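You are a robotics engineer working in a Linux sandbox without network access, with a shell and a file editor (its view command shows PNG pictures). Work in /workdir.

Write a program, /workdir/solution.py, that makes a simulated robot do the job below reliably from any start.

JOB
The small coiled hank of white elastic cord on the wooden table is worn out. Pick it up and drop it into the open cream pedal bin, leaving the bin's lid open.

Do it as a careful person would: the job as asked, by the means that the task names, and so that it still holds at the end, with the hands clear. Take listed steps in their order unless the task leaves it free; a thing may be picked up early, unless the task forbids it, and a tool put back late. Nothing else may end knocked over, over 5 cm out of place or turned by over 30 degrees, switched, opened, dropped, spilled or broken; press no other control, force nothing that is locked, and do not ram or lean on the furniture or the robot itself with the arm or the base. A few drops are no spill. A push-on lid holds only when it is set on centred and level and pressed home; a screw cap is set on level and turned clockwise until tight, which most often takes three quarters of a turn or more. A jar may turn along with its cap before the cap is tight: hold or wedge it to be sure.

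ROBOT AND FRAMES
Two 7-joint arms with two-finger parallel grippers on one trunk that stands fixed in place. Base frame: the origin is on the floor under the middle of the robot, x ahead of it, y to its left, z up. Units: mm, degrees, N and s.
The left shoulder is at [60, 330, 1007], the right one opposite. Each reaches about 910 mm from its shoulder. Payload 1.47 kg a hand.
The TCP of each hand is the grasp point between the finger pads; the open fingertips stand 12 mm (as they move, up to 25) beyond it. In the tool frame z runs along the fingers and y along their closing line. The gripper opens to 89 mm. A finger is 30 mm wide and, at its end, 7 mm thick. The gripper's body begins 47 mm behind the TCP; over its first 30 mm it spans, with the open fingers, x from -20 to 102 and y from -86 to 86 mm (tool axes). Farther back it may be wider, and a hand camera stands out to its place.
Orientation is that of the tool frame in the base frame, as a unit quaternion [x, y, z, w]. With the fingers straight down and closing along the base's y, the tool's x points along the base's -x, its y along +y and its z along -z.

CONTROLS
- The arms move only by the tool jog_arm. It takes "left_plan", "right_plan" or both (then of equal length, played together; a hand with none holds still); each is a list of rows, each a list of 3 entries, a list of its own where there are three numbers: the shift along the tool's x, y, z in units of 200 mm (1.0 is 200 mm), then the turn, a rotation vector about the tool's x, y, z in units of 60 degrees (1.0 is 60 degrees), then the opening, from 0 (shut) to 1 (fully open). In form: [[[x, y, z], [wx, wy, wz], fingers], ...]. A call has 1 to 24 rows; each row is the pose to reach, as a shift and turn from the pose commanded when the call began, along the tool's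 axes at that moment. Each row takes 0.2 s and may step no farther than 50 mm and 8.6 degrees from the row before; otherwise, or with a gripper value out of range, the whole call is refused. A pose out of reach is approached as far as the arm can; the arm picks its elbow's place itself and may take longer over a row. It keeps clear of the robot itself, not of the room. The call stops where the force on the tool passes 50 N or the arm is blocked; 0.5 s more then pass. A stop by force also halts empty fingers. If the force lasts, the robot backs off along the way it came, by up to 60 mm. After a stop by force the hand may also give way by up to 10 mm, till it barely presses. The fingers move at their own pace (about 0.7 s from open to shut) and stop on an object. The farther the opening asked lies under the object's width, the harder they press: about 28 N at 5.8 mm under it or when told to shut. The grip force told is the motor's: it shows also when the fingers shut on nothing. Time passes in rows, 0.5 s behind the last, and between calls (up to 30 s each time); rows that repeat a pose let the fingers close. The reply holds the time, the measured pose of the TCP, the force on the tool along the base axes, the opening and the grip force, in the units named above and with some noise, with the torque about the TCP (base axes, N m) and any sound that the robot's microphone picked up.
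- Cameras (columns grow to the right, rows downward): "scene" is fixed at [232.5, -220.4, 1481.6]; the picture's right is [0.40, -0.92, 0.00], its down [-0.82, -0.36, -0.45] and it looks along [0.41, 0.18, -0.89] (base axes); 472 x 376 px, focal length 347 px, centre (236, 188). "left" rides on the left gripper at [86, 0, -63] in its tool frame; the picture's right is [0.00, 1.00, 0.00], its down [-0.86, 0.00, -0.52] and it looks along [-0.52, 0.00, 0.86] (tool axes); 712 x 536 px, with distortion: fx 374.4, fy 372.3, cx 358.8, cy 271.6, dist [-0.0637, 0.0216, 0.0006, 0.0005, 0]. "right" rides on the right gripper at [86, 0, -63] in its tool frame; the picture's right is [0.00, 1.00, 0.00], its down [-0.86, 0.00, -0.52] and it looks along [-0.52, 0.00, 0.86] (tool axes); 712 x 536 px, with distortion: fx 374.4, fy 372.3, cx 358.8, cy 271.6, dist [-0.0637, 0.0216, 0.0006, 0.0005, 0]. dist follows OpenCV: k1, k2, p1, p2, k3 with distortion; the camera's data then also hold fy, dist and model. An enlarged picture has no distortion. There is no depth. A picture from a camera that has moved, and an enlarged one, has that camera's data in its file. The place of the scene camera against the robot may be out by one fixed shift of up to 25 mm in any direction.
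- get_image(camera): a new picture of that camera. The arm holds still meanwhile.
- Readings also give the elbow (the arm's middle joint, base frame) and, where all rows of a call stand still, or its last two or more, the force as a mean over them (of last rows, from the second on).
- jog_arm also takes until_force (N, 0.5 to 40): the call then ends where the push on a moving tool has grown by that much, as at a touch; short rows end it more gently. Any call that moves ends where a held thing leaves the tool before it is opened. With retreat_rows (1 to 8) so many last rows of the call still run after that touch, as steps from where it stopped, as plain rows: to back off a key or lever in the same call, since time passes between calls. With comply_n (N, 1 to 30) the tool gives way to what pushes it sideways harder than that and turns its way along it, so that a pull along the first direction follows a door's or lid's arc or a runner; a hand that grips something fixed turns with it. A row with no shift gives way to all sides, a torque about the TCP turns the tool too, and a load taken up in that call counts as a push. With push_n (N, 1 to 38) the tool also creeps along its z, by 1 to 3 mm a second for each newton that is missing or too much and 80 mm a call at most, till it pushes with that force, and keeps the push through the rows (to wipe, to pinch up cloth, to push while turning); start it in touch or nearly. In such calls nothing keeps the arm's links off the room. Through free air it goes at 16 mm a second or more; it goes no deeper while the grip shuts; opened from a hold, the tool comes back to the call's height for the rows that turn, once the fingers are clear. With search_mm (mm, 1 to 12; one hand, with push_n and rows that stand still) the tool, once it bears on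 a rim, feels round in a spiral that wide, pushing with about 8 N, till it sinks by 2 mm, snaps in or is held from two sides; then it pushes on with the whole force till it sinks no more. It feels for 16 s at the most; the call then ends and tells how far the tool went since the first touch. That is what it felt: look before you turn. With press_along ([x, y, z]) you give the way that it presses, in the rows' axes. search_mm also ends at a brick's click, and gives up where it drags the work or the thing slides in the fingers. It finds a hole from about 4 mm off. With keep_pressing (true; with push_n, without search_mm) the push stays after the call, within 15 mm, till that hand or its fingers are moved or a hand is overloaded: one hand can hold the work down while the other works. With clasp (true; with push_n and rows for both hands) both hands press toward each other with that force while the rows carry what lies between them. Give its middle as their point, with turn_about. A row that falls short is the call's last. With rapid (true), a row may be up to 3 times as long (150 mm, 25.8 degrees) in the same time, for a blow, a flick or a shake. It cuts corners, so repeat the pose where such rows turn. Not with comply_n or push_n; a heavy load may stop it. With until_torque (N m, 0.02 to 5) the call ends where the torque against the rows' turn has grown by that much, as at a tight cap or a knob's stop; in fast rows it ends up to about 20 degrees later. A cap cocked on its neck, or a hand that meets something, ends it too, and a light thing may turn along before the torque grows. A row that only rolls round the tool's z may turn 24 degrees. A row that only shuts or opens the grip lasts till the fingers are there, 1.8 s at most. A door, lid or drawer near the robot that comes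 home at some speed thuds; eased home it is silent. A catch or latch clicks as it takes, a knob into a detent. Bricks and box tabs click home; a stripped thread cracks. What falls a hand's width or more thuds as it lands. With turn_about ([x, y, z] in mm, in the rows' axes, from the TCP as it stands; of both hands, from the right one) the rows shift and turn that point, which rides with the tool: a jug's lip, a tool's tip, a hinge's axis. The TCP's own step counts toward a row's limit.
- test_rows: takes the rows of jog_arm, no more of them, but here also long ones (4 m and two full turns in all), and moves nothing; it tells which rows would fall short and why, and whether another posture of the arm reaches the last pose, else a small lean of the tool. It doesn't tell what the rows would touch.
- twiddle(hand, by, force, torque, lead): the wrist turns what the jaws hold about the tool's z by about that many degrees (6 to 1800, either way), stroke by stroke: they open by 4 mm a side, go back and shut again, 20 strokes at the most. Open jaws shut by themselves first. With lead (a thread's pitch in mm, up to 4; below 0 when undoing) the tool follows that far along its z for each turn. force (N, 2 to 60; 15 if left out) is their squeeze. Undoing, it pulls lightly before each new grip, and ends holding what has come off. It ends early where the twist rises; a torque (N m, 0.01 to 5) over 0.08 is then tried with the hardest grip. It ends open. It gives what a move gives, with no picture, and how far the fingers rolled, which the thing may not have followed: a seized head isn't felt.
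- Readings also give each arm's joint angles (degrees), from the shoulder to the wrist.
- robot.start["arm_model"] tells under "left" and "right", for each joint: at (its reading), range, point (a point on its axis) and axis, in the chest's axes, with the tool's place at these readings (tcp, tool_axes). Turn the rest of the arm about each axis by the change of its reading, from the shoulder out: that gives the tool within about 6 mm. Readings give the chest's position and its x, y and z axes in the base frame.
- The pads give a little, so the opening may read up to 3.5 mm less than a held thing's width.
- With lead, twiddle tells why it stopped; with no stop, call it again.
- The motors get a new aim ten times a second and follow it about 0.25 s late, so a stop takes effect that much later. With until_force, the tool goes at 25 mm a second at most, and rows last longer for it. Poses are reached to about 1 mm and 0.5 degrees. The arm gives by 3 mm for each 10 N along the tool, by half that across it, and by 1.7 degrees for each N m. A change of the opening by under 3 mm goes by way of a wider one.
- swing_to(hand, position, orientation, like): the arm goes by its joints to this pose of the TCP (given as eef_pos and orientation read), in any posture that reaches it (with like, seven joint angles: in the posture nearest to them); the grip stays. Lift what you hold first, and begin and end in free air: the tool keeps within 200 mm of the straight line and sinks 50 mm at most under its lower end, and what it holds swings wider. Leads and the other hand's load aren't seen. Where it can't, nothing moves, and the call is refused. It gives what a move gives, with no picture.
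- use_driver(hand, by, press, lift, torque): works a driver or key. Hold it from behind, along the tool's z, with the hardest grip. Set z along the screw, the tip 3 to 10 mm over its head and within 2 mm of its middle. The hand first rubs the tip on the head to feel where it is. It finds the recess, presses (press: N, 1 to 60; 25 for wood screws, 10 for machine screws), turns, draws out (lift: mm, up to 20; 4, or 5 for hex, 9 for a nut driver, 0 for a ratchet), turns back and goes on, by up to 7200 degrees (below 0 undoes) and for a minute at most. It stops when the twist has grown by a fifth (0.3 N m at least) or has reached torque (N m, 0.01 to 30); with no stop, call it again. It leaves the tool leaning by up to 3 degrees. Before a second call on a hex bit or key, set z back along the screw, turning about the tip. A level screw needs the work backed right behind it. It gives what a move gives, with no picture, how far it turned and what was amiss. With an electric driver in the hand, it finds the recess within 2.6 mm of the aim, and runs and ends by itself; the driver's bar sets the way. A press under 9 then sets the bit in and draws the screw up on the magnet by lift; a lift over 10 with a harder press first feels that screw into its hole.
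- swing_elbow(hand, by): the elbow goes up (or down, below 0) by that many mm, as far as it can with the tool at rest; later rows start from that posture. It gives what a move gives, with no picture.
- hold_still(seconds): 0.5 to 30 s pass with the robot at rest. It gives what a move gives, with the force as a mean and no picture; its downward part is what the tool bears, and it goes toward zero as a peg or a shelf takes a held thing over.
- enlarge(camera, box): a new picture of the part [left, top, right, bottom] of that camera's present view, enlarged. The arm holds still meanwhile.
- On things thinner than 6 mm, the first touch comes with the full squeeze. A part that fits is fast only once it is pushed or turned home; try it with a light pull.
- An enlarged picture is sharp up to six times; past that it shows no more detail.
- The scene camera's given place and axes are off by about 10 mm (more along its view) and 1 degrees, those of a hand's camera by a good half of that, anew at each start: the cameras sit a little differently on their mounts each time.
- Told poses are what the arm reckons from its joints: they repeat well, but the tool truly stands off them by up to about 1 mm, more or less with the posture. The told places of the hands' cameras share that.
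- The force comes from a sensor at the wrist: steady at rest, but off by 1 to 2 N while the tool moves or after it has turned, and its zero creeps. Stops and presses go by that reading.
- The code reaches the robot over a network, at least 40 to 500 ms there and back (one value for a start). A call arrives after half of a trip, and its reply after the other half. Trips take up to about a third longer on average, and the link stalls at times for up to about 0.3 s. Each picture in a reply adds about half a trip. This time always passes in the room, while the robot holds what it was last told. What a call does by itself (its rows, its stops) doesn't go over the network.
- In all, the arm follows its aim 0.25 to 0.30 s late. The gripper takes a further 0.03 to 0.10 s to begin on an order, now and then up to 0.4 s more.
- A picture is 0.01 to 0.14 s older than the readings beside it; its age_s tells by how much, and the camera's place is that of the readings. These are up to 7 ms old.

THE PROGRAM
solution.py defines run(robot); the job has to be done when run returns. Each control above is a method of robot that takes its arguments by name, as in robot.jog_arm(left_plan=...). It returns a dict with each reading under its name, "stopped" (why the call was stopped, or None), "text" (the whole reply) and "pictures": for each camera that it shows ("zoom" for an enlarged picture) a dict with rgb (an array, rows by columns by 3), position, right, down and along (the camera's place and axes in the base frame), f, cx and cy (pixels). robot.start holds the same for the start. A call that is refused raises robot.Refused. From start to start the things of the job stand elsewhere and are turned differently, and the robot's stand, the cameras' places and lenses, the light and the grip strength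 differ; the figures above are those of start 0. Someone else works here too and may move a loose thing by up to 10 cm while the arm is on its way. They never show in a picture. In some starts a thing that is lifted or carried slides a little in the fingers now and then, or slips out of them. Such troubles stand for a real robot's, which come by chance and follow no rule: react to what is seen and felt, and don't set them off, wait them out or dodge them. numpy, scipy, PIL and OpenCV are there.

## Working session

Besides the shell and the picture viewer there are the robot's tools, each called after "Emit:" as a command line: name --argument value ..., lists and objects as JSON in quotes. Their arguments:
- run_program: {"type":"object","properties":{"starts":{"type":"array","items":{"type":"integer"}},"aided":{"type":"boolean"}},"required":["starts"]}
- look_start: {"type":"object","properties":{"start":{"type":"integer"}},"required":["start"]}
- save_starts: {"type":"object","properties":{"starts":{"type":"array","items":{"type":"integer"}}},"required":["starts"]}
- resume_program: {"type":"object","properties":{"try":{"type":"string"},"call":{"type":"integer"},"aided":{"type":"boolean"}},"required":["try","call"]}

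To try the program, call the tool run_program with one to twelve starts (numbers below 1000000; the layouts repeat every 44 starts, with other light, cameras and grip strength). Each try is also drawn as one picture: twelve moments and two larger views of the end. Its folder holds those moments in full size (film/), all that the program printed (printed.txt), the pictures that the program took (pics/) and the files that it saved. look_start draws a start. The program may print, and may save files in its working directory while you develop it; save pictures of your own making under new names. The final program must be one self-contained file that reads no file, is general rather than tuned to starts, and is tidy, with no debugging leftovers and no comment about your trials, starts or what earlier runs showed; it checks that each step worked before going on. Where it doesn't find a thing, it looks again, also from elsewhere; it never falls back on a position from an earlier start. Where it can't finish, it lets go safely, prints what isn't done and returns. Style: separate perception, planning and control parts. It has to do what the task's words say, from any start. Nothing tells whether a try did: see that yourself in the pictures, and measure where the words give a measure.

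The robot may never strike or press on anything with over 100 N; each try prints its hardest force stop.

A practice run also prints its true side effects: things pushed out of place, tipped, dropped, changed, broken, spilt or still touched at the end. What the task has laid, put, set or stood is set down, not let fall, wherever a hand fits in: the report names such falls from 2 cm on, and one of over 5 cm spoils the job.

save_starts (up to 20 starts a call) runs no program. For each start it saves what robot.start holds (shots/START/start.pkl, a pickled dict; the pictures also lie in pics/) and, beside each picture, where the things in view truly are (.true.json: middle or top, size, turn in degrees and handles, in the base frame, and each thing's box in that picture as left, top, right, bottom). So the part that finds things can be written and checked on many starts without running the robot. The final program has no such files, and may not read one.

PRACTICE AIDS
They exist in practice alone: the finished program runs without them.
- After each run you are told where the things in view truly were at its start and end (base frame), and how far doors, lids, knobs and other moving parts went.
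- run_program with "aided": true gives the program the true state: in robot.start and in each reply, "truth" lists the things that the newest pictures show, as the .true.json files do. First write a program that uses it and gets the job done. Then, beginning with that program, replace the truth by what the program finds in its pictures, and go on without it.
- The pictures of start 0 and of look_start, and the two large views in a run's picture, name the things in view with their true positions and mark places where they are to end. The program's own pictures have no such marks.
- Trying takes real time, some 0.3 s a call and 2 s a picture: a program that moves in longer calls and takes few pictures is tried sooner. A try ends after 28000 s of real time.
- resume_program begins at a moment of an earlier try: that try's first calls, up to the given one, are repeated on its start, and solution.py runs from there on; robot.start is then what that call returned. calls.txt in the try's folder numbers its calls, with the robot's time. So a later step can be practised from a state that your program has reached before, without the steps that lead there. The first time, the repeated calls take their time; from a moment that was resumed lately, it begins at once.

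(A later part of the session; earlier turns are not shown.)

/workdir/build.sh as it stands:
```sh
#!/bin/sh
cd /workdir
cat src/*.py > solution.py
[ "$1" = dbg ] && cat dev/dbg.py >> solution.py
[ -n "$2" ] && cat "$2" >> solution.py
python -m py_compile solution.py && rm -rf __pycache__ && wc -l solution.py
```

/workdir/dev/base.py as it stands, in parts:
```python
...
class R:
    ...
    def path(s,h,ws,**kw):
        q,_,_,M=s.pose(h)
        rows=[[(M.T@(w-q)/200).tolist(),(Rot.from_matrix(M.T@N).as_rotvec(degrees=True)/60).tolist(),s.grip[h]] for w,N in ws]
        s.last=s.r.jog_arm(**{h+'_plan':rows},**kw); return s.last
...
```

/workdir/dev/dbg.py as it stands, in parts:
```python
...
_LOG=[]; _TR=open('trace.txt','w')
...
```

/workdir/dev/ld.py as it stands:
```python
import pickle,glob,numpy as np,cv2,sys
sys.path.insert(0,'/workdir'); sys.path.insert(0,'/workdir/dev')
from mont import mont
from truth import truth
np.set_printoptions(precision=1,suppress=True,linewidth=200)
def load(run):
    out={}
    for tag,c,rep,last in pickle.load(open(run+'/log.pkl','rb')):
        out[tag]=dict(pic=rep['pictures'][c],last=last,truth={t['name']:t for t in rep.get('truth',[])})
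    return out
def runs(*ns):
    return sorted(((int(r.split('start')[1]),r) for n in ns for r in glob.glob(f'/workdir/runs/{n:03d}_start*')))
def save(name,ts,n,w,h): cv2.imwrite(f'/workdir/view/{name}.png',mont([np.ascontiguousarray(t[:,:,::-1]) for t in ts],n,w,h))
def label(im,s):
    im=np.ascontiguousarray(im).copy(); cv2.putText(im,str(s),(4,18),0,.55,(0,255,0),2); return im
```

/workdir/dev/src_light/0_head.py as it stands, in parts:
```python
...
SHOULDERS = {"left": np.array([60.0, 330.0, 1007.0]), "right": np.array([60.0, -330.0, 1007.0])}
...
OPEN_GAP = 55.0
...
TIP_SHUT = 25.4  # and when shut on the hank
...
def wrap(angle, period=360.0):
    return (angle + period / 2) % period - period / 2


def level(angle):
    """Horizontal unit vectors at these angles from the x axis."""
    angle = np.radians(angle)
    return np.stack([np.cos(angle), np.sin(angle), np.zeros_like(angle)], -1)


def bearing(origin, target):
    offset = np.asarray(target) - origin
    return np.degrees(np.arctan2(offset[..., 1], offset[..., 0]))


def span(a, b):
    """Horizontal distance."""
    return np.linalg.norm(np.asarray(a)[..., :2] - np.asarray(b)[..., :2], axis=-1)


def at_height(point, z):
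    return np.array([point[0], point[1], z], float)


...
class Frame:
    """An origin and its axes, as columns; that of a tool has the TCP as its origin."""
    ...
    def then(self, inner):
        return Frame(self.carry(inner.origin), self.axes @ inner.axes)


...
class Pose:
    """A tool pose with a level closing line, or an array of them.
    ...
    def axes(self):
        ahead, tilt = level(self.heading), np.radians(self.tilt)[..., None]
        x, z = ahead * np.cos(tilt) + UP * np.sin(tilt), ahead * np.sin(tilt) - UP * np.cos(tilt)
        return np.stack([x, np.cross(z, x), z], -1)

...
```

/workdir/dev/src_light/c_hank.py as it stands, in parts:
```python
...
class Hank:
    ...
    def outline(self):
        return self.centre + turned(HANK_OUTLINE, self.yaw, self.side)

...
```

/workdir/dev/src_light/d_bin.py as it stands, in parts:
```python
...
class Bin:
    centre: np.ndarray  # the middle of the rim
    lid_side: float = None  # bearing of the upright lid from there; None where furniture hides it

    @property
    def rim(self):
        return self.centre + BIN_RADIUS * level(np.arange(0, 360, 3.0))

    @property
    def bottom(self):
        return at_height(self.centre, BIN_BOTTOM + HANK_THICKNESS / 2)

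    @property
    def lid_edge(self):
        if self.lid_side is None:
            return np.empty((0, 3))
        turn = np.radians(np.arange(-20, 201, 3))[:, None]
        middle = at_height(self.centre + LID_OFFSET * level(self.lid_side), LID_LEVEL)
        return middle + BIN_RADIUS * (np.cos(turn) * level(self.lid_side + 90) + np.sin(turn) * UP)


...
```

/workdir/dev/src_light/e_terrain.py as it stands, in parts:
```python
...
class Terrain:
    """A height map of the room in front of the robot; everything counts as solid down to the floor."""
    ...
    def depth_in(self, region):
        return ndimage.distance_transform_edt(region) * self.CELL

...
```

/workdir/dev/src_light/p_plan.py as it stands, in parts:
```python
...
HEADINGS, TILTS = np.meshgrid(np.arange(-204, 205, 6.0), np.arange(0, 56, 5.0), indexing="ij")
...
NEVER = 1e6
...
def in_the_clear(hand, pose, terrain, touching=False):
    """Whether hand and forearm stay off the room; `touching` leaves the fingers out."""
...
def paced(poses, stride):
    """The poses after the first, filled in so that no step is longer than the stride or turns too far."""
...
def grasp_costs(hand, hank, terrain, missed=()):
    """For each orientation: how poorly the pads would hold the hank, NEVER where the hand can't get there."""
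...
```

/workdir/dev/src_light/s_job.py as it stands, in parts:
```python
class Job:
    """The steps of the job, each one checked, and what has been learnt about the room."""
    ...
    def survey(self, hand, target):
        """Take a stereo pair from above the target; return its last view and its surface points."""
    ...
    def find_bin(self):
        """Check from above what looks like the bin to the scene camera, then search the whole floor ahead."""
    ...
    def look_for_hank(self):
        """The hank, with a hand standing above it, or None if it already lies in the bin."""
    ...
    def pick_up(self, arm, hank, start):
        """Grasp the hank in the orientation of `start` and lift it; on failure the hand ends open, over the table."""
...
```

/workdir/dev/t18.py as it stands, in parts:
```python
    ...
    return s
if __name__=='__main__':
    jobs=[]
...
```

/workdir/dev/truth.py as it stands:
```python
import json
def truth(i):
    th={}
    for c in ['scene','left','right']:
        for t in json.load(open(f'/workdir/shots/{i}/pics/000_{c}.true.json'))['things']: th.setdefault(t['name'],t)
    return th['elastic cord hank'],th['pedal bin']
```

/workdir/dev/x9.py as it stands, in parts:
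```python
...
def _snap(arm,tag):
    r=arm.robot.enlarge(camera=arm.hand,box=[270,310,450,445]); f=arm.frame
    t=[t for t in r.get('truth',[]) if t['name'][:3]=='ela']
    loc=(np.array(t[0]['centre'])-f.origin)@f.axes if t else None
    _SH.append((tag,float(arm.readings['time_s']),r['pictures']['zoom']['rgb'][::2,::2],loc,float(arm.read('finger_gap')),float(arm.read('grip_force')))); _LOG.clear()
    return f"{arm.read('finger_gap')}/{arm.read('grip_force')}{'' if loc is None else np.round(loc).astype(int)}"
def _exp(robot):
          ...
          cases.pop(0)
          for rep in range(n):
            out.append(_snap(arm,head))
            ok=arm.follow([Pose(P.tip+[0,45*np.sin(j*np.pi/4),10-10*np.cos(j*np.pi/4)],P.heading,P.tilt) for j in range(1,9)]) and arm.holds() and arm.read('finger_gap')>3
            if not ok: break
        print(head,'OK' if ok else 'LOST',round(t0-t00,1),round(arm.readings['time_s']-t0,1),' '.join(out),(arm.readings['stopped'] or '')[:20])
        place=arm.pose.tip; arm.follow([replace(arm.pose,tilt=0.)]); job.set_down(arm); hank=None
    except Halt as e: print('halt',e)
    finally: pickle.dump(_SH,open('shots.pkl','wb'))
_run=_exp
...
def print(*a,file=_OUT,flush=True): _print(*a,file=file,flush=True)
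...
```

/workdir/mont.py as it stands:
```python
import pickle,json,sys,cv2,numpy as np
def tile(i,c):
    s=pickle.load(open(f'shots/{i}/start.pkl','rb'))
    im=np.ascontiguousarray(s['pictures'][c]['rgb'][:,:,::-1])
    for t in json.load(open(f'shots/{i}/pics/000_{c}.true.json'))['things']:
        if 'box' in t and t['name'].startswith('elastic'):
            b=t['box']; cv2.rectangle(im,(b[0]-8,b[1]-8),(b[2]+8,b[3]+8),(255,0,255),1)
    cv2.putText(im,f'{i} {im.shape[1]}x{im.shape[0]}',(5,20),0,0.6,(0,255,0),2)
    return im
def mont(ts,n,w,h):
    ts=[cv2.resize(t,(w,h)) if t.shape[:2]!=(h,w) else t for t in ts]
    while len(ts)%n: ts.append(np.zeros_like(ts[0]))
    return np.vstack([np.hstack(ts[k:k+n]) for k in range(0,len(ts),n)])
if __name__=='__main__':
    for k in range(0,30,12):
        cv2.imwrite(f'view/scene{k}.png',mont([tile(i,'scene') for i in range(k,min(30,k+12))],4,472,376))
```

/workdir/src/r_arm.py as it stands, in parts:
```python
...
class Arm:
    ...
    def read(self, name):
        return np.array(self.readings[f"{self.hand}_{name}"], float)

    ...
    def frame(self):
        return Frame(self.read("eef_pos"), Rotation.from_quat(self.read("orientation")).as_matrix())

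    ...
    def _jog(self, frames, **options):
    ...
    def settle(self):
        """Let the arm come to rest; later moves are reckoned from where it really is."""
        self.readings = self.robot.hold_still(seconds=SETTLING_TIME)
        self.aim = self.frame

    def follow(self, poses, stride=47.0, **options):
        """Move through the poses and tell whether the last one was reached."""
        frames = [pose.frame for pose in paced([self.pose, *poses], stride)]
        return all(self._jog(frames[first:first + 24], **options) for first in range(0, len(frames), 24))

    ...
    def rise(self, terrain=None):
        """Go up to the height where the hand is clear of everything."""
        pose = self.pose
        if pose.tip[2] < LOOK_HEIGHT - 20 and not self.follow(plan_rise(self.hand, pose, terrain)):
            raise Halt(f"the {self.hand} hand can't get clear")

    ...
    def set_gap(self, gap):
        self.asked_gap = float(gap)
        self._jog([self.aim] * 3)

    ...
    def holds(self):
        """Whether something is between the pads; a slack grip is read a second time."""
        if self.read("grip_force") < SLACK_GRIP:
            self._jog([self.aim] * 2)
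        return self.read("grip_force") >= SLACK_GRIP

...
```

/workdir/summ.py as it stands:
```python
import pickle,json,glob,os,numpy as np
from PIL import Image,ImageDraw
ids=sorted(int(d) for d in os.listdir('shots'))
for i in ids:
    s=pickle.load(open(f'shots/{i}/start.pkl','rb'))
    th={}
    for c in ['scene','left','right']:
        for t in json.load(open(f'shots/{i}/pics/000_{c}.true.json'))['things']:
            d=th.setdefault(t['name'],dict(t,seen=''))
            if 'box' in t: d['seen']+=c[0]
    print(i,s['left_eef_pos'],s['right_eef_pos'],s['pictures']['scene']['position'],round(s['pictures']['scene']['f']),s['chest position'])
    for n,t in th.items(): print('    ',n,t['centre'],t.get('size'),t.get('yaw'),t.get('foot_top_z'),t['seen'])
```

Emit:
run_program --starts '[0,3,15,21,26,89,100,101,102,103,104,105]'

```text
start 0: the program ran to its end; ended at 131 s after 84 calls; force stops 0; side effects: none; picture: runs/053_start0/film.png
truly, at the start (base frame, mm): elastic cord hank middle [692.0, 70.0, 753.0], turned -63.0 degrees; pedal bin middle [522.0, -218.0, 172.0], turned -109.0 degrees; sponge middle [911.0, -515.0, 816.0]
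truly, at the end (base frame, mm): elastic cord hank middle [186.0, -49.0, 49.0], turned -99.0 degrees; pedal bin middle [522.0, -218.0, 172.0], turned -109.0 degrees
truly, parts that move: pedal bin lid turns from 0 (shut) to 94 (open) degrees: 94 at the start, 94 to 94 on the way, 94 at the end
Done: the hank lies in the bin.

start 3: the program ran to its end; ended at 238 s after 161 calls; force stops 0; side effects: none; picture: runs/053_start3/film.png
truly, at the start (base frame, mm): elastic cord hank middle [464.0, 632.0, 753.0], turned -26.0 degrees; pedal bin middle [581.0, -58.0, 172.0], turned 77.0 degrees; die press lever middle [584.0, 768.0, 881.0], turned to -0.0 degrees (shut 0.0, open 36.0)
truly, at the end (base frame, mm): elastic cord hank middle [543.0, -29.0, 26.0], turned 134.0 degrees; pedal bin middle [581.0, -58.0, 172.0], turned 77.0 degrees; die press lever middle [584.0, 768.0, 881.0], turned to -0.0 degrees (shut 0.0, open 36.0)
truly, parts that move: die press lever turns from 0 (shut) to 36 (open) degrees: -0 at the start, -0 to -0 on the way, -0 at the end; pedal bin lid turns from 0 (shut) to 94 (open) degrees: 94 at the start, 94 to 94 on the way, 94 at the end; pedal turns from 0 (shut) to 6 (open) degrees: -0 at the start, -0 to -0 on the way, -0 at the end
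Done: the hank lies in the bin.

start 15: the program ran to its end; ended at 157 s after 95 calls; force stops 0; side effects: none; picture: runs/053_start15/film.png
truly, at the start (base frame, mm): elastic cord hank middle [452.0, 266.0, 753.0], turned 1.0 degrees; pedal bin middle [531.0, -401.0, 172.0], turned 128.0 degrees; cotton square middle [675.0, 34.0, 763.0], its own corners [[571.0, 136.0, 764.0], [569.0, -58.0, 763.0], [767.0, -61.0, 763.0], [768.0, 133.0, 763.0]], 100% lying open; wool pressing mat middle [680.0, 38.0, 756.0], turned -90.0 degrees; stiff felt square middle [715.0, 225.0, 751.0], turned -96.0 degrees; die press lever middle [756.0, 330.0, 881.0], turned to -0.0 degrees (shut 0.0, open 36.0); stiff felt square middle [783.0, 225.0, 751.0], turned -87.0 degrees
truly, at the end (base frame, mm): elastic cord hank middle [538.0, -384.0, 26.0], turned 3.0 degrees; pedal bin middle [531.0, -401.0, 172.0], turned 128.0 degrees; tailor's chalk middle [611.0, 532.0, 753.0], turned -70.0 degrees
truly, parts that move: die press lever turns from 0 (shut) to 36 (open) degrees: -0 at the start, -0 to -0 on the way, -0 at the end; pedal bin lid turns from 0 (shut) to 94 (open) degrees: 94 at the start, 94 to 94 on the way, 94 at the end; left craft cupboard door turns from 0 (shut) to 108 (open) degrees: 0 at the start, 0 to 0 on the way, 0 at the end
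Done: the hank lies in the bin.

start 21: the program ran to its end; ended at 200 s after 133 calls; force stops 0; side effects: none; picture: runs/053_start21/film.png
truly, at the start (base frame, mm): elastic cord hank middle [737.0, 348.0, 753.0], turned -48.0 degrees; pedal bin middle [433.0, -171.0, 172.0], turned -109.0 degrees
truly, at the end (base frame, mm): elastic cord hank middle [429.0, -121.0, 27.0], turned 21.0 degrees; pedal bin middle [433.0, -171.0, 172.0], turned -109.0 degrees
truly, parts that move: die press lever turns from 0 (shut) to 36 (open) degrees: -0 at the start, -0 to -0 on the way, -0 at the end; pedal bin lid turns from 0 (shut) to 94 (open) degrees: 94 at the start, 94 to 94 on the way, 94 at the end; pedal turns from 0 (shut) to 6 (open) degrees: -0 at the start, -0 to -0 on the way, -0 at the end
Done: the hank lies in the bin.

start 26: the program ran to its end; ended at 205 s after 132 calls; force stops 0; side effects: elastic hank was dropped, not set down; picture: runs/053_start26/film.png
truly, at the start (base frame, mm): elastic cord hank middle [597.0, 297.0, 753.0], turned -68.0 degrees; pedal bin middle [562.0, -303.0, 172.0], turned -84.0 degrees; sponge middle [1008.0, -220.0, 816.0]; cotton square middle [775.0, 134.0, 763.0], its own corners [[671.0, 235.0, 764.0], [669.0, 42.0, 763.0], [867.0, 39.0, 763.0], [868.0, 232.0, 763.0]], 100% lying open; wool pressing mat middle [780.0, 138.0, 756.0], turned -90.0 degrees
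truly, at the end (base frame, mm): elastic cord hank middle [624.0, -352.0, 27.0], turned -180.0 degrees; pedal bin middle [562.0, -303.0, 172.0], turned -84.0 degrees
truly, parts that move: die press lever turns from 0 (shut) to 36 (open) degrees: -0 at the start, -0 to -0 on the way, -0 at the end; pedal bin lid turns from 0 (shut) to 94 (open) degrees: 94 at the start, 94 to 94 on the way, 94 at the end
Done: the hank lies in the bin.

start 89: the program ran to its end; ended at 253 s after 170 calls; force stops 0; side effects: elastic hank on the floor; picture: runs/053_start89/film.png
truly, at the start (base frame, mm): elastic cord hank middle [675.0, 309.0, 753.0], turned -128.0 degrees; pedal bin middle [340.0, -431.0, 172.0], turned 28.0 degrees; cotton square middle [775.0, 34.0, 763.0], its own corners [[671.0, 136.0, 764.0], [669.0, -58.0, 763.0], [867.0, -61.0, 763.0], [868.0, 133.0, 763.0]], 100% lying open; wool pressing mat middle [780.0, 38.0, 756.0], turned -90.0 degrees; stiff felt square middle [815.0, 225.0, 751.0], turned -96.0 degrees
truly, at the end (base frame, mm): elastic cord hank middle [780.0, 362.0, 2.0], turned -174.0 degrees; pedal bin middle [340.0, -431.0, 172.0], turned 28.0 degrees
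truly, parts that move: die press lever turns from 0 (shut) to 36 (open) degrees: -0 at the start, -0 to -0 on the way, -0 at the end; pedal bin lid turns from 0 (shut) to 94 (open) degrees: 94 at the start, 94 to 94 on the way, 94 at the end
Not done: putting the hank into the bin, because the hank was found neither on the table nor in the bin.

start 100: the program ran to its end; ended at 168 s after 117 calls; force stops 0; side effects: none; picture: runs/053_start100/film.png
truly, at the start (base frame, mm): elastic cord hank middle [821.0, 285.0, 753.0], turned -13.0 degrees; pedal bin middle [416.0, -187.0, 172.0], turned -79.0 degrees
truly, at the end (base frame, mm): elastic cord hank middle [383.0, -139.0, 27.0], turned 80.0 degrees; pedal bin middle [416.0, -187.0, 172.0], turned -80.0 degrees
truly, parts that move: pedal bin lid turns from 0 (shut) to 94 (open) degrees: 94 at the start, 94 to 94 on the way, 94 at the end; pedal turns from 0 (shut) to 6 (open) degrees: -0 at the start, -0 to -0 on the way, -0 at the end; left craft cupboard door turns from 0 (shut) to 108 (open) degrees: 0 at the start, 0 to 0 on the way, 0 at the end
Done: the hank lies in the bin.

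start 101: the program ran to its end; ended at 377 s after 220 calls; force stops 0; side effects: none; picture: runs/053_start101/film.png
truly, at the start (base frame, mm): elastic cord hank middle [759.0, 61.0, 753.0], turned 98.0 degrees; pedal bin middle [729.0, -303.0, 172.0], turned 151.0 degrees
truly, at the end (base frame, mm): elastic cord hank middle [742.0, -171.0, 757.0], turned 48.0 degrees; pedal bin middle [729.0, -303.0, 172.0], turned 151.0 degrees
truly, parts that move: pedal bin lid turns from 0 (shut) to 94 (open) degrees: 93.6 at the start, 93.6 to 93.6 on the way, 93.6 at the end
Not done: putting the hank into the bin, because the hank was found neither on the table nor in the bin.

start 102: the program ran to its end; ended at 300 s after 175 calls; force stops 0; side effects: none; picture: runs/053_start102/film.png
truly, at the start (base frame, mm): elastic cord hank middle [728.0, 27.0, 753.0], turned 136.0 degrees; pedal bin middle [581.0, -199.0, 172.0], turned -85.0 degrees
truly, at the end (base frame, mm): elastic cord hank middle [540.0, -197.0, 26.0], turned 56.0 degrees; pedal bin middle [581.0, -199.0, 172.0], turned -85.0 degrees
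truly, parts that move: pedal bin lid turns from 0 (shut) to 94 (open) degrees: 94 at the start, 94 to 94 on the way, 94 at the end; left craft cupboard door turns from 0 (shut) to 108 (open) degrees: 0 at the start, 0 to 0 on the way, 0 at the end; pedal turns from 0 (shut) to 6 (open) degrees: -0 at the start, -0 to -0 on the way, -0 at the end
Done: the hank lies in the bin.

start 103: the program ran to its end; ended at 273 s after 156 calls; force stops 0; side effects: none; picture: runs/053_start103/film.png
truly, at the start (base frame, mm): elastic cord hank middle [452.0, 266.0, 753.0], turned 1.0 degrees; pedal bin middle [531.0, -401.0, 172.0], turned 128.0 degrees; cotton square middle [675.0, 34.0, 763.0], its own corners [[571.0, 135.0, 764.0], [569.0, -58.0, 763.0], [766.0, -61.0, 763.0], [768.0, 133.0, 763.0]], 100% lying open; wool pressing mat middle [680.0, 38.0, 756.0], turned -90.0 degrees; stiff felt square middle [715.0, 225.0, 751.0], turned -96.0 degrees; stiff felt square middle [783.0, 225.0, 751.0], turned -87.0 degrees; stiff felt square middle [851.0, 225.0, 751.0], turned -78.0 degrees
truly, at the end (base frame, mm): elastic cord hank middle [582.0, -310.0, 35.0], turned -122.0 degrees; pedal bin middle [531.0, -401.0, 172.0], turned 128.0 degrees
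truly, parts that move: die press lever turns from 0 (shut) to 36 (open) degrees: -0 at the start, -0 to -0 on the way, -0 at the end; pedal bin lid turns from 0 (shut) to 94 (open) degrees: 94 at the start, 94 to 94 on the way, 94 at the end; left craft cupboard door turns from 0 (shut) to 108 (open) degrees: 0 at the start, 0 to 0 on the way, 0 at the end
Done: the hank lies in the bin.

start 104: the program ran to its end; ended at 251 s after 157 calls; force stops 0; side effects: none; picture: runs/053_start104/film.png
truly, at the start (base frame, mm): elastic cord hank middle [909.0, 168.0, 753.0], turned -164.0 degrees; pedal bin middle [606.0, -255.0, 172.0], turned -69.0 degrees
truly, at the end (base frame, mm): elastic cord hank middle [621.0, -206.0, 27.0], turned 53.0 degrees; pedal bin middle [606.0, -255.0, 172.0], turned -69.0 degrees
truly, parts that move: pedal bin lid turns from 0 (shut) to 94 (open) degrees: 94 at the start, 94 to 94 on the way, 94 at the end; left craft cupboard door turns from 0 (shut) to 108 (open) degrees: 0 at the start, 0 to 0 on the way, 0 at the end; pedal turns from 0 (shut) to 6 (open) degrees: -0 at the start, -0 to -0 on the way, -0 at the end
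Done: the hank lies in the bin.

start 105: the program ran to its end; ended at 469 s after 312 calls; force stops 0; side effects: none; picture: runs/053_start105/film.png
truly, at the start (base frame, mm): elastic cord hank middle [906.0, 287.0, 753.0], turned -4.0 degrees; pedal bin middle [465.0, -297.0, 172.0], turned 87.0 degrees
truly, at the end (base frame, mm): elastic cord hank middle [512.0, -261.0, 26.0], turned -60.0 degrees; pedal bin middle [465.0, -297.0, 172.0], turned 87.0 degrees
truly, parts that move: pedal bin lid turns from 0 (shut) to 94 (open) degrees: 94 at the start, 94 to 94 on the way, 94 at the end; left craft cupboard door turns from 0 (shut) to 108 (open) degrees: 0 at the start, 0 to 0 on the way, 0 at the end; pedal turns from 0 (shut) to 6 (open) degrees: -0 at the start, -0 to -0 on the way, -0 at the end
Done: the hank lies in the bin.
```

```bash
cd /workdir; python dev/summ.py 53
```

```text
053_start0 surveys 6 
     688,71,754 l c0.49 h-90 t5 z422 t30 pinch 25.2/7.8 LEFT@[652.4, -66.0, 819.2] DROPFAIL band- cord+
053_start3 surveys 8 
     463,632,753 l c0.41 h-54 t0 z422 t5 pinch 25.3/6.5 LEFT@[540.3, 459.9, 820.4] DROPFAIL 
     518,460,753 l c0.33 h54 t0 z422 t5 pinch 25.3/7.9 LEFT@[560.4, 135.4, 820.4] DROPFAIL 
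     544,265,752 l c0.24 h0 t0 z421 t5 pinch 25.3/7.4 band+ ok
053_start15 surveys 7 
     447,270,750 r c0.47 h-30 t5 z380 t5 pinch 25.2/8.1 LEFT@[520.9, -390.6, 693.6] LEFT@[521.0, -390.5, 693.8] DROPFAIL band+
053_start21 surveys 8 
     734,348,752 l c0.16 h-78 t0 z380 t0 pinch 25.5/7.2 LEFT@[663.0, 81.2, 816.7] DROPFAIL 
     703,242,751 l c0.13 h-72 t0 z380 t0 pinch 25.5/8.1 LEFT@[438.7, -168.4, 453.0] DROPFAIL band+
053_start26 surveys 7 
     600,299,753 l>r c0.39 h78 t0 z795 t0 pinch 25.8/7.2 
     495,74,753 r c0.00 h42 t0 z380 t0 pinch 25.5/8.9 LEFT@[555.7, -149.6, 819.8] DROPFAIL band+
053_start89 surveys 13 
     677,309,755 l>r c0.41 h30 t35 z797 t35 pinch 25.3/7.2 
     469,85,753 r c0.08 h48 t0 z380 t0 pinch 25.3/7.1 LEFT@[428.5, -125.5, 820.1] DROPFAIL band- cord- notinbin
053_start100 surveys 5 
     818,285,748 l>l c0.35 h-36 t15 z790 t15 pinch 24.4/7.8 
     631,72,751 l c0.05 h-24 t0 z380 t0 pinch 25.2/8.2 band+ ok
053_start101 surveys 16 
     757,61,748 r>r c0.49 h54 t25 z790 t25 pinch 26.7/7.4 
     615,-0,754 r>r c0.57 h36 t20 z796 t20 pinch 24.9/8.0 
     685,-83,747 r c0.34 h30 t5 z380 t50 pinch 25.2/7.6 LEFT@[732.2, -200.7, 810.7] DROPFAIL band- cord- notinbin
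053_start102 surveys 8 
     727,22,753 l>r c0.55 h-72 t10 z795 t10 pinch 25.7/7.7 
     663,102,753 r c0.09 h36 t10 z380 t0 PICKFAIL 
     748,76,754 l>r c0.45 h24 t10 z796 t10 pinch 25.7/6.2 
     651,93,751 r c0.11 h36 t5 z380 t0 pinch 25.1/9.7 band+ ok
053_start103 surveys 10 
     452,261,751 r c0.41 h-24 t0 z380 t5 PICKFAIL 
     504,277,753 l>r c0.57 h-42 t0 z795 t0 pinch 25.6/6.8 LEFT@[444.3, 2.8, 820.0] 
     487,189,751 r c0.19 h0 t0 z380 t5 pinch 25.3/7.3 LEFT@[524.2, -412.1, 736.7] DROPFAIL band+
053_start104 surveys 10 NOPLAN NOPLAN 
     909,168,750 l>r c0.44 h-12 t45 z792 t45 PICKFAIL 
     817,200,751 l>r c0.42 h-6 t15 z793 t15 pinch 25.0/10.8 
     677,8,753 r c0.09 h24 t0 z380 t0 pinch 25.7/7.3 band+ ok
053_start105 surveys 12 
     907,287,753 l>r c0.63 h-30 t45 z795 t45 pinch 24.8/8.4 LEFT@[888.7, 288.4, 812.5] 
     859,274,751 l>r c0.64 h-42 t30 z792 t30 pinch 24.4/8.6 LEFT@[680.7, 110.4, 816.0] 
     652,133,751 r c0.48 h72 t15 z380 t35 LEFT@[658.7, 139.0, 777.9] pinch 23.6/6.5 LEFT@[657.8, 139.8, 824.4] PICKFAIL 
     652,136,752 l>r c0.63 h60 t0 z794 t0 pinch 27.6/6.4 
     692,77,752 r c0.32 h30 t10 z380 t35 pinch 24.4/7.8 LEFT@[681.2, 82.1, 823.7] PICKFAIL 
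     696,77,754 r c0.66 h-18 t20 z380 t25 pinch 25.6/8.1 band+ ok
```

```bash
cd /workdir
cat dev/lib.py; cat src/d_bin.py; python - <<'E'
import sys; sys.path.insert(0,'dev')
from lib import *
import glob,re
seen={}
for r in sorted(glob.glob('runs/0[45]*_start*/plans.pkl')):
    n=int(re.search(r'start(\d+)',r)[1])%44
    P=pickle.load(open(r,'rb'))
    if P and P[-1]['poses']: seen[n]=P[-1]
for n,p in sorted(seen.items()):
    T=p['terrain']; c=p['bin']['centre']; cells=T['cells'][T['table']]; d=span(cells,c); k=d.argmin()
    print(n,c[:2].round(),'gap',round(d[k]-125),'dir',round(bearing(cells[k],c)),'lid rel',round(wrap(p['bin']['lid_side']-bearing(cells[k],c))),p['args'],'end',p['poses'][-1]['tip'].round(),p['poses'][-1]['tilt'])
E
```

```text
from ld import *
import time
for f in sorted(glob.glob('/workdir/src/[0a-q]*.py')): exec(compile(open(f).read(),f,'exec'))
def Tool(last,h): return Frame(np.array(last[h+'_eef_pos']),Rotation.from_quat(last[h+'_orientation']).as_matrix())
def V(d,h=None,shift=(0,0,0)): return View(d['pic'],Tool(d['last'],h) if h else None,d['last'][h+'_finger_gap'] if h else 55,shift)
HK='elastic cord hank'
def draw(T,plan=None,hank=None,s=3):
    c=cv2.applyColorMap(np.interp(T.top,[0,700,740,770,1000],[0,70,100,180,255]).astype(np.uint8),cv2.COLORMAP_TURBO)[:,:,::-1].copy()
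    c[T.table&~T.bare]=c[T.table&~T.bare]*.6
    c=cv2.resize(c,None,fx=s,fy=s,interpolation=cv2.INTER_NEAREST)
    px=lambda p:(int((p[1]-T.CORNER[1]+5)/10*s),int((p[0]-T.CORNER[0]+5)/10*s))
    if plan:
        for p in plan.poses: cv2.line(c,px(p.tip),px(p.tip+level(p.heading)*(15+p.tilt*2)),(255,255,255),1); cv2.circle(c,px(p.tip),2,(255,0,0),-1)
    return np.ascontiguousarray(c[::-1,::-1][20*s:-10*s,15*s:-30*s])
@dataclass
class Bin:
    centre: np.ndarray  # the middle of the rim
    lid_side: float = None  # bearing of the upright lid from there; None where furniture hides it

    @property
    def rim(self):
        return self.centre + BIN_RADIUS * level(np.arange(0, 360, 3.0))

    @property
    def bottom(self):
        return at_height(self.centre, BIN_BOTTOM + HANK_THICKNESS / 2)

    @property
    def lid_edge(self):
        if self.lid_side is None:
            return np.empty((0, 3))
        turn = np.radians(np.arange(-20, 201, 3))[:, None]
        middle = at_height(self.centre + LID_OFFSET * level(self.lid_side), LID_LEVEL)
        return middle + BIN_RADIUS * (np.cos(turn) * level(self.lid_side + 90) + np.sin(turn) * UP)


def bin_mouths(view, around, radius, least_score):
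    """Middles of dark discs as wide and as high as the bin's mouth, the most convincing first."""
    step, pad = 4.0, 40
    grid = level_grid(at_height(around, BIN_HEIGHT), radius + pad * step, step)
    shown = view.shows(grid)
    light = np.log(cv2.GaussianBlur(view.colours(grid).mean(2), (0, 0), 0.7) + 8)
    dark = np.clip((np.log(np.percentile(view.rgb, 85)) - light - 0.7) / 0.6, 0, 1)

    def beside(image, angle, distance):
        x, y = pad + np.round(level(angle)[:2] * distance / step).astype(int)
        return image[y:y + len(image) - 2 * pad, x:x + len(image) - 2 * pad]

    total, count = 0.0, 0
    for angle in np.arange(0, 360, 7.5):
        inside = np.max([beside(light, angle, BIN_RADIUS - inset) for inset in (14, 24)], axis=0)
        outside = np.max([beside(light, angle, BIN_RADIUS + outset) for outset in (-2, 2, 8)], axis=0)
        visible = beside(shown, angle, BIN_RADIUS - 24) & beside(shown, angle, BIN_RADIUS + 8)
        total = total + visible * np.clip((outside - inside) / 0.7, 0, 1) * beside(dark, angle, BIN_RADIUS - 19)
        count = count + visible
    scores = cv2.GaussianBlur(total / np.maximum(count, 30), (0, 0), 0.8)
    peaks = (scores == ndimage.maximum_filter(scores, 41)) & (scores > least_score)
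    return list(grid[pad:-pad, pad:-pad][peaks][np.argsort(-scores[peaks])])


def confirm_bin(centre, points):
    """The bin with its lid's side, if the surface points show a raised rim round this mouth."""
    near = points[span(points, centre) < 2 * BIN_RADIUS]
    on_rim = (np.abs(span(near, centre) - BIN_RADIUS) < 25) & (np.abs(near[:, 2] - BIN_HEIGHT) < 60)
    if on_rim.sum() < 300:
        return None
    weights = (1, 1, 0.4)
    raised = cKDTree(near[near[:, 2] > BIN_HEIGHT + 50] * weights)

    def support(option):
        return np.clip(1 - raised.query(option.lid_edge * weights)[0] / 40, 0, 1).mean()

    best = max((Bin(centre, float(side)) for side in range(0, 360, 3)), key=support)
    return best if support(best) > 0.4 else Bin(centre)


def band_shows_in(bin_, view):
    return len(pink_spots(view, bin_.bottom, BIN_RADIUS, 1, least_strength=0.18)) > 0


def cord_has_come_into(bin_, before, after):
    """Whether something bright has appeared on the bin's bottom between two views from one place."""
    grid = level_grid(bin_.bottom, BIN_RADIUS, 1.0)
    old, new = (cv2.GaussianBlur(np.log(view.colours(grid).mean(2) + 8), (0, 0), 1.0) for view in (before, after))
    inside = (span(grid, bin_.bottom) < BIN_RADIUS - 5) & before.shows(grid) & after.shows(grid)
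    gain = new - cv2.dilate(old, np.ones((5, 5))) - np.median(new - old)
    return np.count_nonzero(inside & (gain > 0.2)) > 12

Traceback (most recent call last):
  File "<stdin>", line 7, in <module>
EOFError: Ran out of input
```

View /workdir/runs/053_start101/film.png

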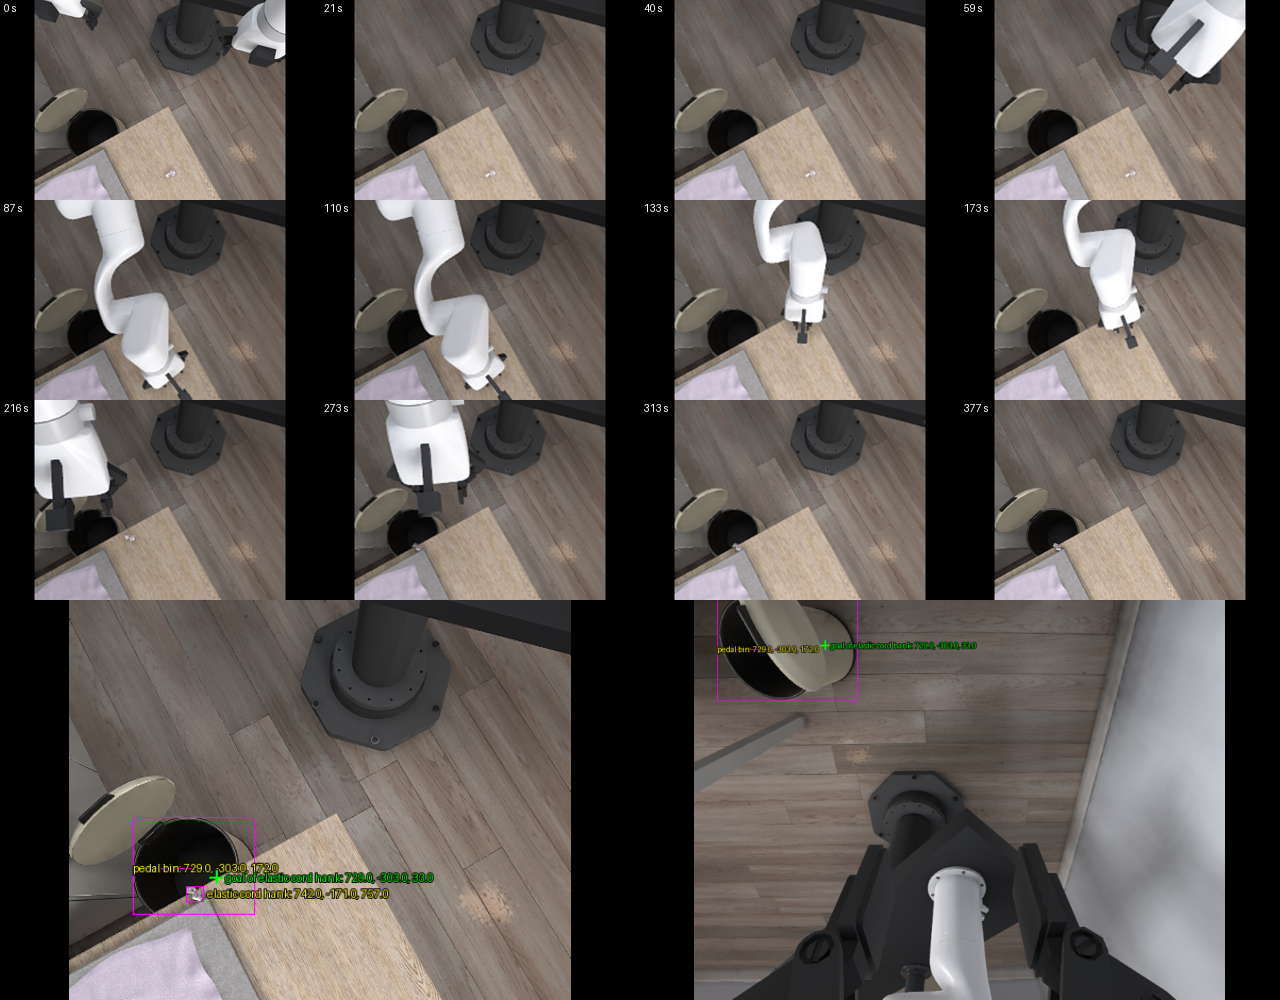

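```bash
cd /workdir; cat > dev/gaps.py <<'E'
from lib import *
import re
seen={}
for r in sorted(glob.glob('/workdir/runs/0[3-9]*_start*/plans.pkl')):
    n=int(re.search(r'start(\d+)',r)[1])%44
    try: P=pickle.load(open(r,'rb'))
    except Exception: continue
    if P and P[-1]['poses']: seen[n]=P[-1]
if __name__=='__main__':
  for n,p in sorted(seen.items()):
    T=p['terrain']; c=p['bin']['centre']; cells=T['cells'][T['table']]; d=span(cells,c); k=d.argmin(); ls=p['bin']['lid_side']
    print(n,c[:2].round(),'gap',round(d[k]-125),'dir',round(bearing(cells[k],c)),'lid rel',ls and round(wrap(ls-bearing(cells[k],c))),p['args'][0][0],'end z',p['poses'][-1]['tip'][2].round(),'t',p['poses'][-1]['tilt'])
E
cd dev; python gaps.py
```

```text
0 [ 518. -220.] gap 152 dir -134 lid rel 116 l end z 422.0 t 30.0
1 [ 346. -420.] gap 201 dir -101 lid rel -142 r end z 380.0 t 0.0
2 [414. -84.] gap 32 dir -143 lid rel -79 r end z 380.0 t 0.0
3 [574. -56.] gap 71 dir -86 lid rel -109 l end z 421.0 t 5.0
4 [ 506. -192.] gap 148 dir -135 lid rel 96 r end z 380.0 t 0.0
5 [ 378. -224.] gap 197 dir -136 lid rel 130 r end z 380.0 t 0.0
6 [ 618. -284.] gap 77 dir -135 lid rel 81 r end z 380.0 t 0.0
7 [ 438. -132.] gap 254 dir -140 lid rel 152 l end z 380.0 t 0.0
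8 [ 690. -156.] gap -64 dir -131 lid rel None r end z 380.0 t 40.0
9 [ 570. -216.] gap 113 dir -136 lid rel -110 r end z 380.0 t 0.0
10 [418. -76.] gap 100 dir -160 lid rel -38 l end z 380.0 t 0.0
11 [ 506. -360.] gap 180 dir -100 lid rel -35 r end z 380.0 t 5.0
12 [ 418. -172.] gap 140 dir -133 lid rel 145 l end z 380.0 t 0.0
13 [ 722. -292.] gap -47 dir -138 lid rel 21 r end z 380.0 t 50.0
14 [ 570. -200.] gap 94 dir -133 lid rel 136 r end z 380.0 t 0.0
15 [ 522. -392.] gap 147 dir -90 lid rel -48 l end z 380.0 t 5.0
16 [ 594. -248.] gap 62 dir -137 lid rel 158 r end z 380.0 t 0.0
17 [ 450. -296.] gap 254 dir -135 lid rel -51 r end z 380.0 t 25.0
18 [406. 104.] gap 69 dir -178 lid rel -83 l end z 380.0 t 5.0
19 [ 566. -132.] gap 76 dir -121 lid rel -32 l end z 380.0 t 30.0
20 [ 498. -136.] gap 107 dir -134 lid rel -22 l end z 380.0 t 10.0
21 [ 426. -160.] gap 26 dir -133 lid rel 112 l end z 380.0 t 0.0
22 [ 510. -260.] gap 137 dir -133 lid rel -35 r end z 380.0 t 5.0
23 [ 618. -324.] gap 39 dir -91 lid rel 7 r end z 380.0 t 0.0
24 [ 478. -340.] gap 159 dir -135 lid rel 165 r end z 380.0 t 0.0
25 [438.  96.] gap -3 dir 177 lid rel -54 r end z 380.0 t 0.0
26 [ 554. -304.] gap 159 dir -89 lid rel 95 r end z 380.0 t 0.0
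27 [ 546. -108.] gap 4 dir -137 lid rel -115 r end z 380.0 t 0.0
28 [390.  60.] gap 68 dir -159 lid rel -54 l end z 380.0 t 5.0
29 [ 410. -228.] gap 185 dir -135 lid rel -135 r end z 380.0 t 0.0
```

```bash
cd /workdir; grep -n "^drop(" -A22 runs/053_start0/trace.txt | cut -c1-190 | head -40; grep -n "^drop(" -A4 runs/053_start89/trace.txt | cut -c1-190; cat dev/ld.py | head -30
```

```text
105:drop(left, [21: ..Pose([ 518.  -220.   421.6] -66 30)]) ...
106-    #64 t99.2 jog_arm left n14 [652.4, -66.0, 819.2] ask 23.3 gap 26.0 gf 0.7 F [-1.4, -2.2, 0.7] el [ 292.  212. 1152.] stopped in row 8 (left hand): the held thing left the tool; the c
107-  follow(left, [14: ..Pose([ 518. -220.  671.] -78 15)]) -> False
108-    #65 t100.4 jog_arm left n2 [653.0, -66.9, 819.9] ask 23.3 gap 23.1 gf 0.1 F [-0.3, -0.6, 0.2] el [ 291.  210. 1151.]  ['heard: thud']
109-  holds(left) -> False
110-  #66 t101.9 jog_arm left n3 [653.1, -66.8, 819.9] ask 55.0 gap 55.1 gf 0.1 F [-0.4, -0.4, 0.3] el [ 291.  210. 1151.]  
111-drop -> False
112-look_for_hank() ...
113-  survey(left, [688.2  71.6 749.6]) ...
114-    plan_travel(left, Pose([653.6 -72.6 794.7] -78 15), Pose([ 612.2  -44.6 1075. ] -34 30)) -> [8: ..Pose([ 612.2  -44.6 1075. ] -34 30)]
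115-      #67 t104.5 jog_arm left n9 [599.4, -39.4, 1097.3] ask 55.0 gap 55.1 gf 0.1 F [-0.7, -0.8, 0.4] el [ 152.  265. 1283.]  
116-    follow(left, [8: ..Pose([ 612.2  -44.6 1075. ] -34 30)]) -> True
117-    #68 t106.4 swing_to left n0 [641.5, 120.3, 1096.9] ask 0.0 gap 55.1 gf 0.0 F [-1.2, -0.7, 1.2] el [ 133.  301. 1294.]  
118-    #69 t108.3 hold_still left n0 [641.6, 120.5, 1097.1] ask 0.0 gap 55.1 gf 0.1 F [-1.3, -0.8, 0.8] el [ 133.  301. 1294.]  
119-    #70 get_image {'camera': 'left'} 
120-      #71 t110.7 jog_arm left n2 [618.9, 70.5, 1096.9] ask 55.0 gap 55.1 gf 0.0 F [-1.4, -1.2, 1.1] el [ 129.  296. 1295.]  
121-    follow(left, [Pose([ 630.5   62.9 1075. ] -22 30)]) -> True
122-    #72 t112.6 hold_still left n0 [618.9, 70.4, 1097.0] ask 0.0 gap 55.1 gf 0.0 F [-0.9, -0.8, 1.3] el [ 129.  296. 1295.]  
123-    #73 get_image {'camera': 'left'} 
124-  survey -> [, arr(219663, 3)]
125-  find_hank([688.2  71.6 749.6], 400) -> None
126-  shows_in_bin() ...
127-    survey(right, [ 518. -220.  345.]) ...
178:drop(right, [24: ..Pose([ 346. -420.  380.] 84 0)]) ...
179-    #105 t161.8 jog_arm right n16 [428.5, -125.5, 820.1] ask 22.4 gap 22.1 gf 0.0 F [1.2, -2.3, 0.0] el [ 128. -291. 1294.] stopped in row 8 (right hand): the held thing left the tool; t
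180-  follow(right, [16: ..Pose([ 346.  -420.   670.4] 84 0)]) -> False
181-    #106 t162.8 jog_arm right n2 [428.1, -120.6, 820.5] ask 22.4 gap 22.1 gf 0.0 F [-0.4, -0.4, -0.3] el [ 128. -290. 1294.]  
182-  holds(right) -> False
import pickle,glob,numpy as np,cv2,sys
sys.path.insert(0,'/workdir'); sys.path.insert(0,'/workdir/dev')
from mont import mont
from truth import truth
np.set_printoptions(precision=1,suppress=True,linewidth=200)
def load(run):
    out={}
    for tag,c,rep,last in pickle.load(open(run+'/log.pkl','rb')):
        out[tag]=dict(pic=rep['pictures'][c],last=last,truth={t['name']:t for t in rep.get('truth',[])})
    return out
def runs(*ns):
    return sorted(((int(r.split('start')[1]),r) for n in ns for r in glob.glob(f'/workdir/runs/{n:03d}_start*')))
def save(name,ts,n,w,h): cv2.imwrite(f'/workdir/view/{name}.png',mont([np.ascontiguousarray(t[:,:,::-1]) for t in ts],n,w,h))
def label(im,s):
    im=np.ascontiguousarray(im).copy(); cv2.putText(im,str(s),(4,18),0,.55,(0,255,0),2); return im
```

```bash
cd /workdir; for f in runs/05[0-3]_*/trace.txt; do grep -h "held thing left" $f | sed -E 's/.*ask ([0-9.]+) gap ([0-9.]+) gf ([0-9.]+).*/\1>\2\/\3/' | tr '\n' ' '; done; echo; grep -h "held thing left" runs/053_start0/trace.txt | head -1; python - <<'E'
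import pickle
L=pickle.load(open('/workdir/runs/053_start0/log.pkl','rb'))
for x in L:
    if len(x)==5 and x[4].get('stopped'): print(x[4]['stopped'])
E
grep -n "left the tool" runs/053_start0/calls.txt | head -2
```

```text
22.4>22.3/0.1 22.1>21.6/0.2 22.7>22.3/0.1 21.2>20.9/0.1 19.5>19.2/0.0 22.6>22.0/0.0 23.8>24.3/0.0 23.8>23.2/0.1 22.3>21.7/0.1 20.3>20.1/0.0 20.3>20.1/0.1 22.1>21.7/0.0 23.1>22.4/0.0 21.5>22.0/0.0 20.2>20.1/0.0 19.5>19.2/0.0 22.3>22.1/0.0 20.1>19.2/0.0 22.8>23.2/0.1 22.8>23.2/0.1 22.4>22.1/0.2 22.5>22.1/0.0 22.3>22.1/0.0 0.0>0.0/22.9 22.5>22.1/0.0 0.0>0.0/21.6 22.7>22.4/0.1 22.7>22.4/0.1 22.3>22.1/0.0 22.8>22.4/0.0 0.0>0.0/20.2 22.7>22.4/0.1 22.5>22.1/0.1 22.7>22.1/0.0 22.7>22.3/0.0 22.8>22.3/0.2 23.2>23.3/0.0 22.2>21.6/0.1 23.1>22.8/0.1 22.4>22.3/0.1 22.4>22.1/0.1 22.1>21.6/0.0 19.9>19.5/0.0 22.3>22.4/0.0 0.0>0.0/23.0 23.3>26.0/0.7 23.1>22.9/0.0 23.0>22.4/0.1 22.2>22.0/0.0 21.5>20.4/0.1 20.9>19.6/0.2 24.7>24.4/0.5 20.8>20.4/0.1 21.2>21.2/0.2 21.9>21.6/0.0 21.9>21.6/0.1 22.7>22.4/0.0 23.1>22.4/0.1 23.0>24.3/0.1 23.2>22.8/0.0 22.5>22.1/0.1 22.4>22.1/0.0 
    #64 t99.2 jog_arm left n14 [652.4, -66.0, 819.2] ask 23.3 gap 26.0 gf 0.7 F [-1.4, -2.2, 0.7] el [ 292.  212. 1152.] stopped in row 8 (left hand): the held thing left the tool; the comman ['heard: thud']
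```

```bash
cd /workdir
cat > dev/x10.py <<'E'

# ---- experiment: spoon hold
_SH=[]
def _snap(arm,tag):
    r=arm.robot.enlarge(camera=arm.hand,box=[250,300,470,466]); f=arm.frame
    t=[t for t in r.get('truth',[]) if t['name'][:3]=='ela']
    loc=(np.array(t[0]['centre'])-f.origin)@f.axes if t else None
    _SH.append((tag,float(arm.readings['time_s']),r['pictures']['zoom']['rgb'][::2,::2],loc,float(arm.read('finger_gap')),float(arm.read('grip_force')))); _LOG.clear()
    return f"{arm.read('finger_gap')}{'' if loc is None else '['+','.join(f'{x:.0f}' for x in loc)+']'}"
def _go(arm,a,b,spin):
    R=Frame(np.zeros(3),Rotation.from_euler('z',spin,degrees=True).as_matrix())
    fs=[p.frame.then(R) for p in paced([a,*b],47.)]
    return all(arm._jog(fs[i:i+24]) for i in range(0,len(fs),24))
def _exp(robot):
    job=Job(robot); _LOG.clear()
    for arm in job.arms.values(): arm.set_gap(OPEN_GAP); arm.rise()
    job.find_bin(); place=None; hand=None; home=None; S=SHOULDERS['left']; arm=job.arms['left']; hank=None
    cases=list(CASES)
    try:
      for cyc in range(len(CASES)+6):
        if not cases: break
        top,carry,n=cases[0]
        if hank is None:
            job.hand,job.place=hand,place; hank=job.look_for_hank(); hand=job.hand
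            if place is not None: print('   moved',int(span(place,hank.centre)))
            T=job.terrain=Terrain(job.clouds.values(),job.bin,job.table_height)
            if hand!='left': job.survey('left',hank.centre); hand='left'
        if home is None:
            cs=T.cells.reshape(-1,3); ps=Pose(cs+[0,0,190],bearing(S,cs),np.full(len(cs),112.))
            d=T.depth_in(T.table).clip(0,170).ravel()+T.depth_in(T.bare).clip(0,50).ravel()-np.abs(span(cs,S)-690).clip(min=20)*1.5-1e3*~in_the_clear('left',ps,T)
            home=cs[d.argmax()]; print('home',home,d.max(),span(home,S))
        c=grasp_costs('left',hank,T)
        offs=wrap(hank.side*(HEADINGS+90-hank.yaw)-62,180)
        c=np.where(c<NEVER,np.abs(offs)+np.abs(TILTS)+np.abs(HEADINGS-bearing(S,hank.centre))/30,NEVER)
        k=np.unravel_index(c.argmin(),c.shape); place=hank.centre
        above=Pose(at_height(hank.centre,hank.ground+45),HEADINGS[k],TILTS[k])
        if not job.pick_up(arm,hank,above): print(cyc,'no pick'); hank=None; continue
        h=float(bearing(S,home)); spin=90 if above.heading<h else -90
        tail_left=(hank.outline[0]-hank.centre)@level(above.heading+90)>0
        low='tail' if tail_left==(spin>0) else 'loop'
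        head=f"C{cyc} {low} top {top} carry {carry}"; out=[]
        H=Pose(at_height(home,above.tip[2]),h,0.); H1=Pose(H.tip+[0,0,25],h,50.); H2=Pose(H.tip+[0,0,145],h,top); P=Pose(H.tip+[0,0,85],h,carry)
        ok=arm.follow([replace(H,heading=h-spin)]) and arm.holds(); stage='way'; t0=arm.readings['time_s']; turned_=ok
        if ok: stage='turn'; ok=_go(arm,H,[H1,H2],spin) and arm.holds(); out.append(_snap(arm,head)+f" j6 {arm.read('joint angles')[5]}")
        if ok:
            stage='topple'; arm.set_gap(31); arm.set_gap(31); out.append(_snap(arm,head)); arm.set_gap(0); arm.set_gap(0); out.append(_snap(arm,head))
            ok=arm.read('finger_gap')>2
        if ok: stage='back'; ok=_go(arm,H2,[P],spin)
        if ok:
          cases.pop(0); stage='carry'; t0=arm.readings['time_s']
          for rep in range(n):
            ok=_go(arm,P,[replace(P,tip=P.tip+[0,y,0]) for y in (-130,0,130,0)],spin); st=arm.readings['stopped']
            out.append(_snap(arm,head)+('S' if st else ''))
            arm.aim=arm.frame; arm.set_gap(0)
            ok=arm.read('finger_gap')>2
            if not ok: break
            if st: arm.settle(); f=P.frame.then(Frame(np.zeros(3),Rotation.from_euler('z',spin,degrees=True).as_matrix())); arm._jog([Frame(arm.aim.origin+(f.origin-arm.aim.origin)*s,f.axes) for s in (.25,.5,.75,1)])
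        print(head,'OK' if ok else 'LOST '+stage,round(arm.readings['time_s']-t0,1),' '.join(out),(arm.readings['stopped'] or '')[:60])
        place=arm.frame.origin
        if turned_:
            z=arm.frame.axes[:,2]; here=Pose(arm.frame.carry((0,0,TIP_SHUT)),h,float(np.degrees(np.arctan2(z@level(h),-z[2])))); arm.aim=arm.frame
            _go(arm,here,[H1,H],spin); place=H.tip
        arm.set_gap(OPEN_GAP); hank=None
    except Halt as e: print('halt',e)
    finally: pickle.dump(_SH,open('shots.pkl','wb'))
_run=_exp
_print=print; _OUT=open('res.txt','w')
def print(*a,file=_OUT,flush=True): _print(*a,file=file,flush=True)
CASES=[(112,90,6),(112,70,6),(112,90,6),(112,70,6)]
E
./build.sh dbg dev/x10.py
```

```text
1281 solution.py
```

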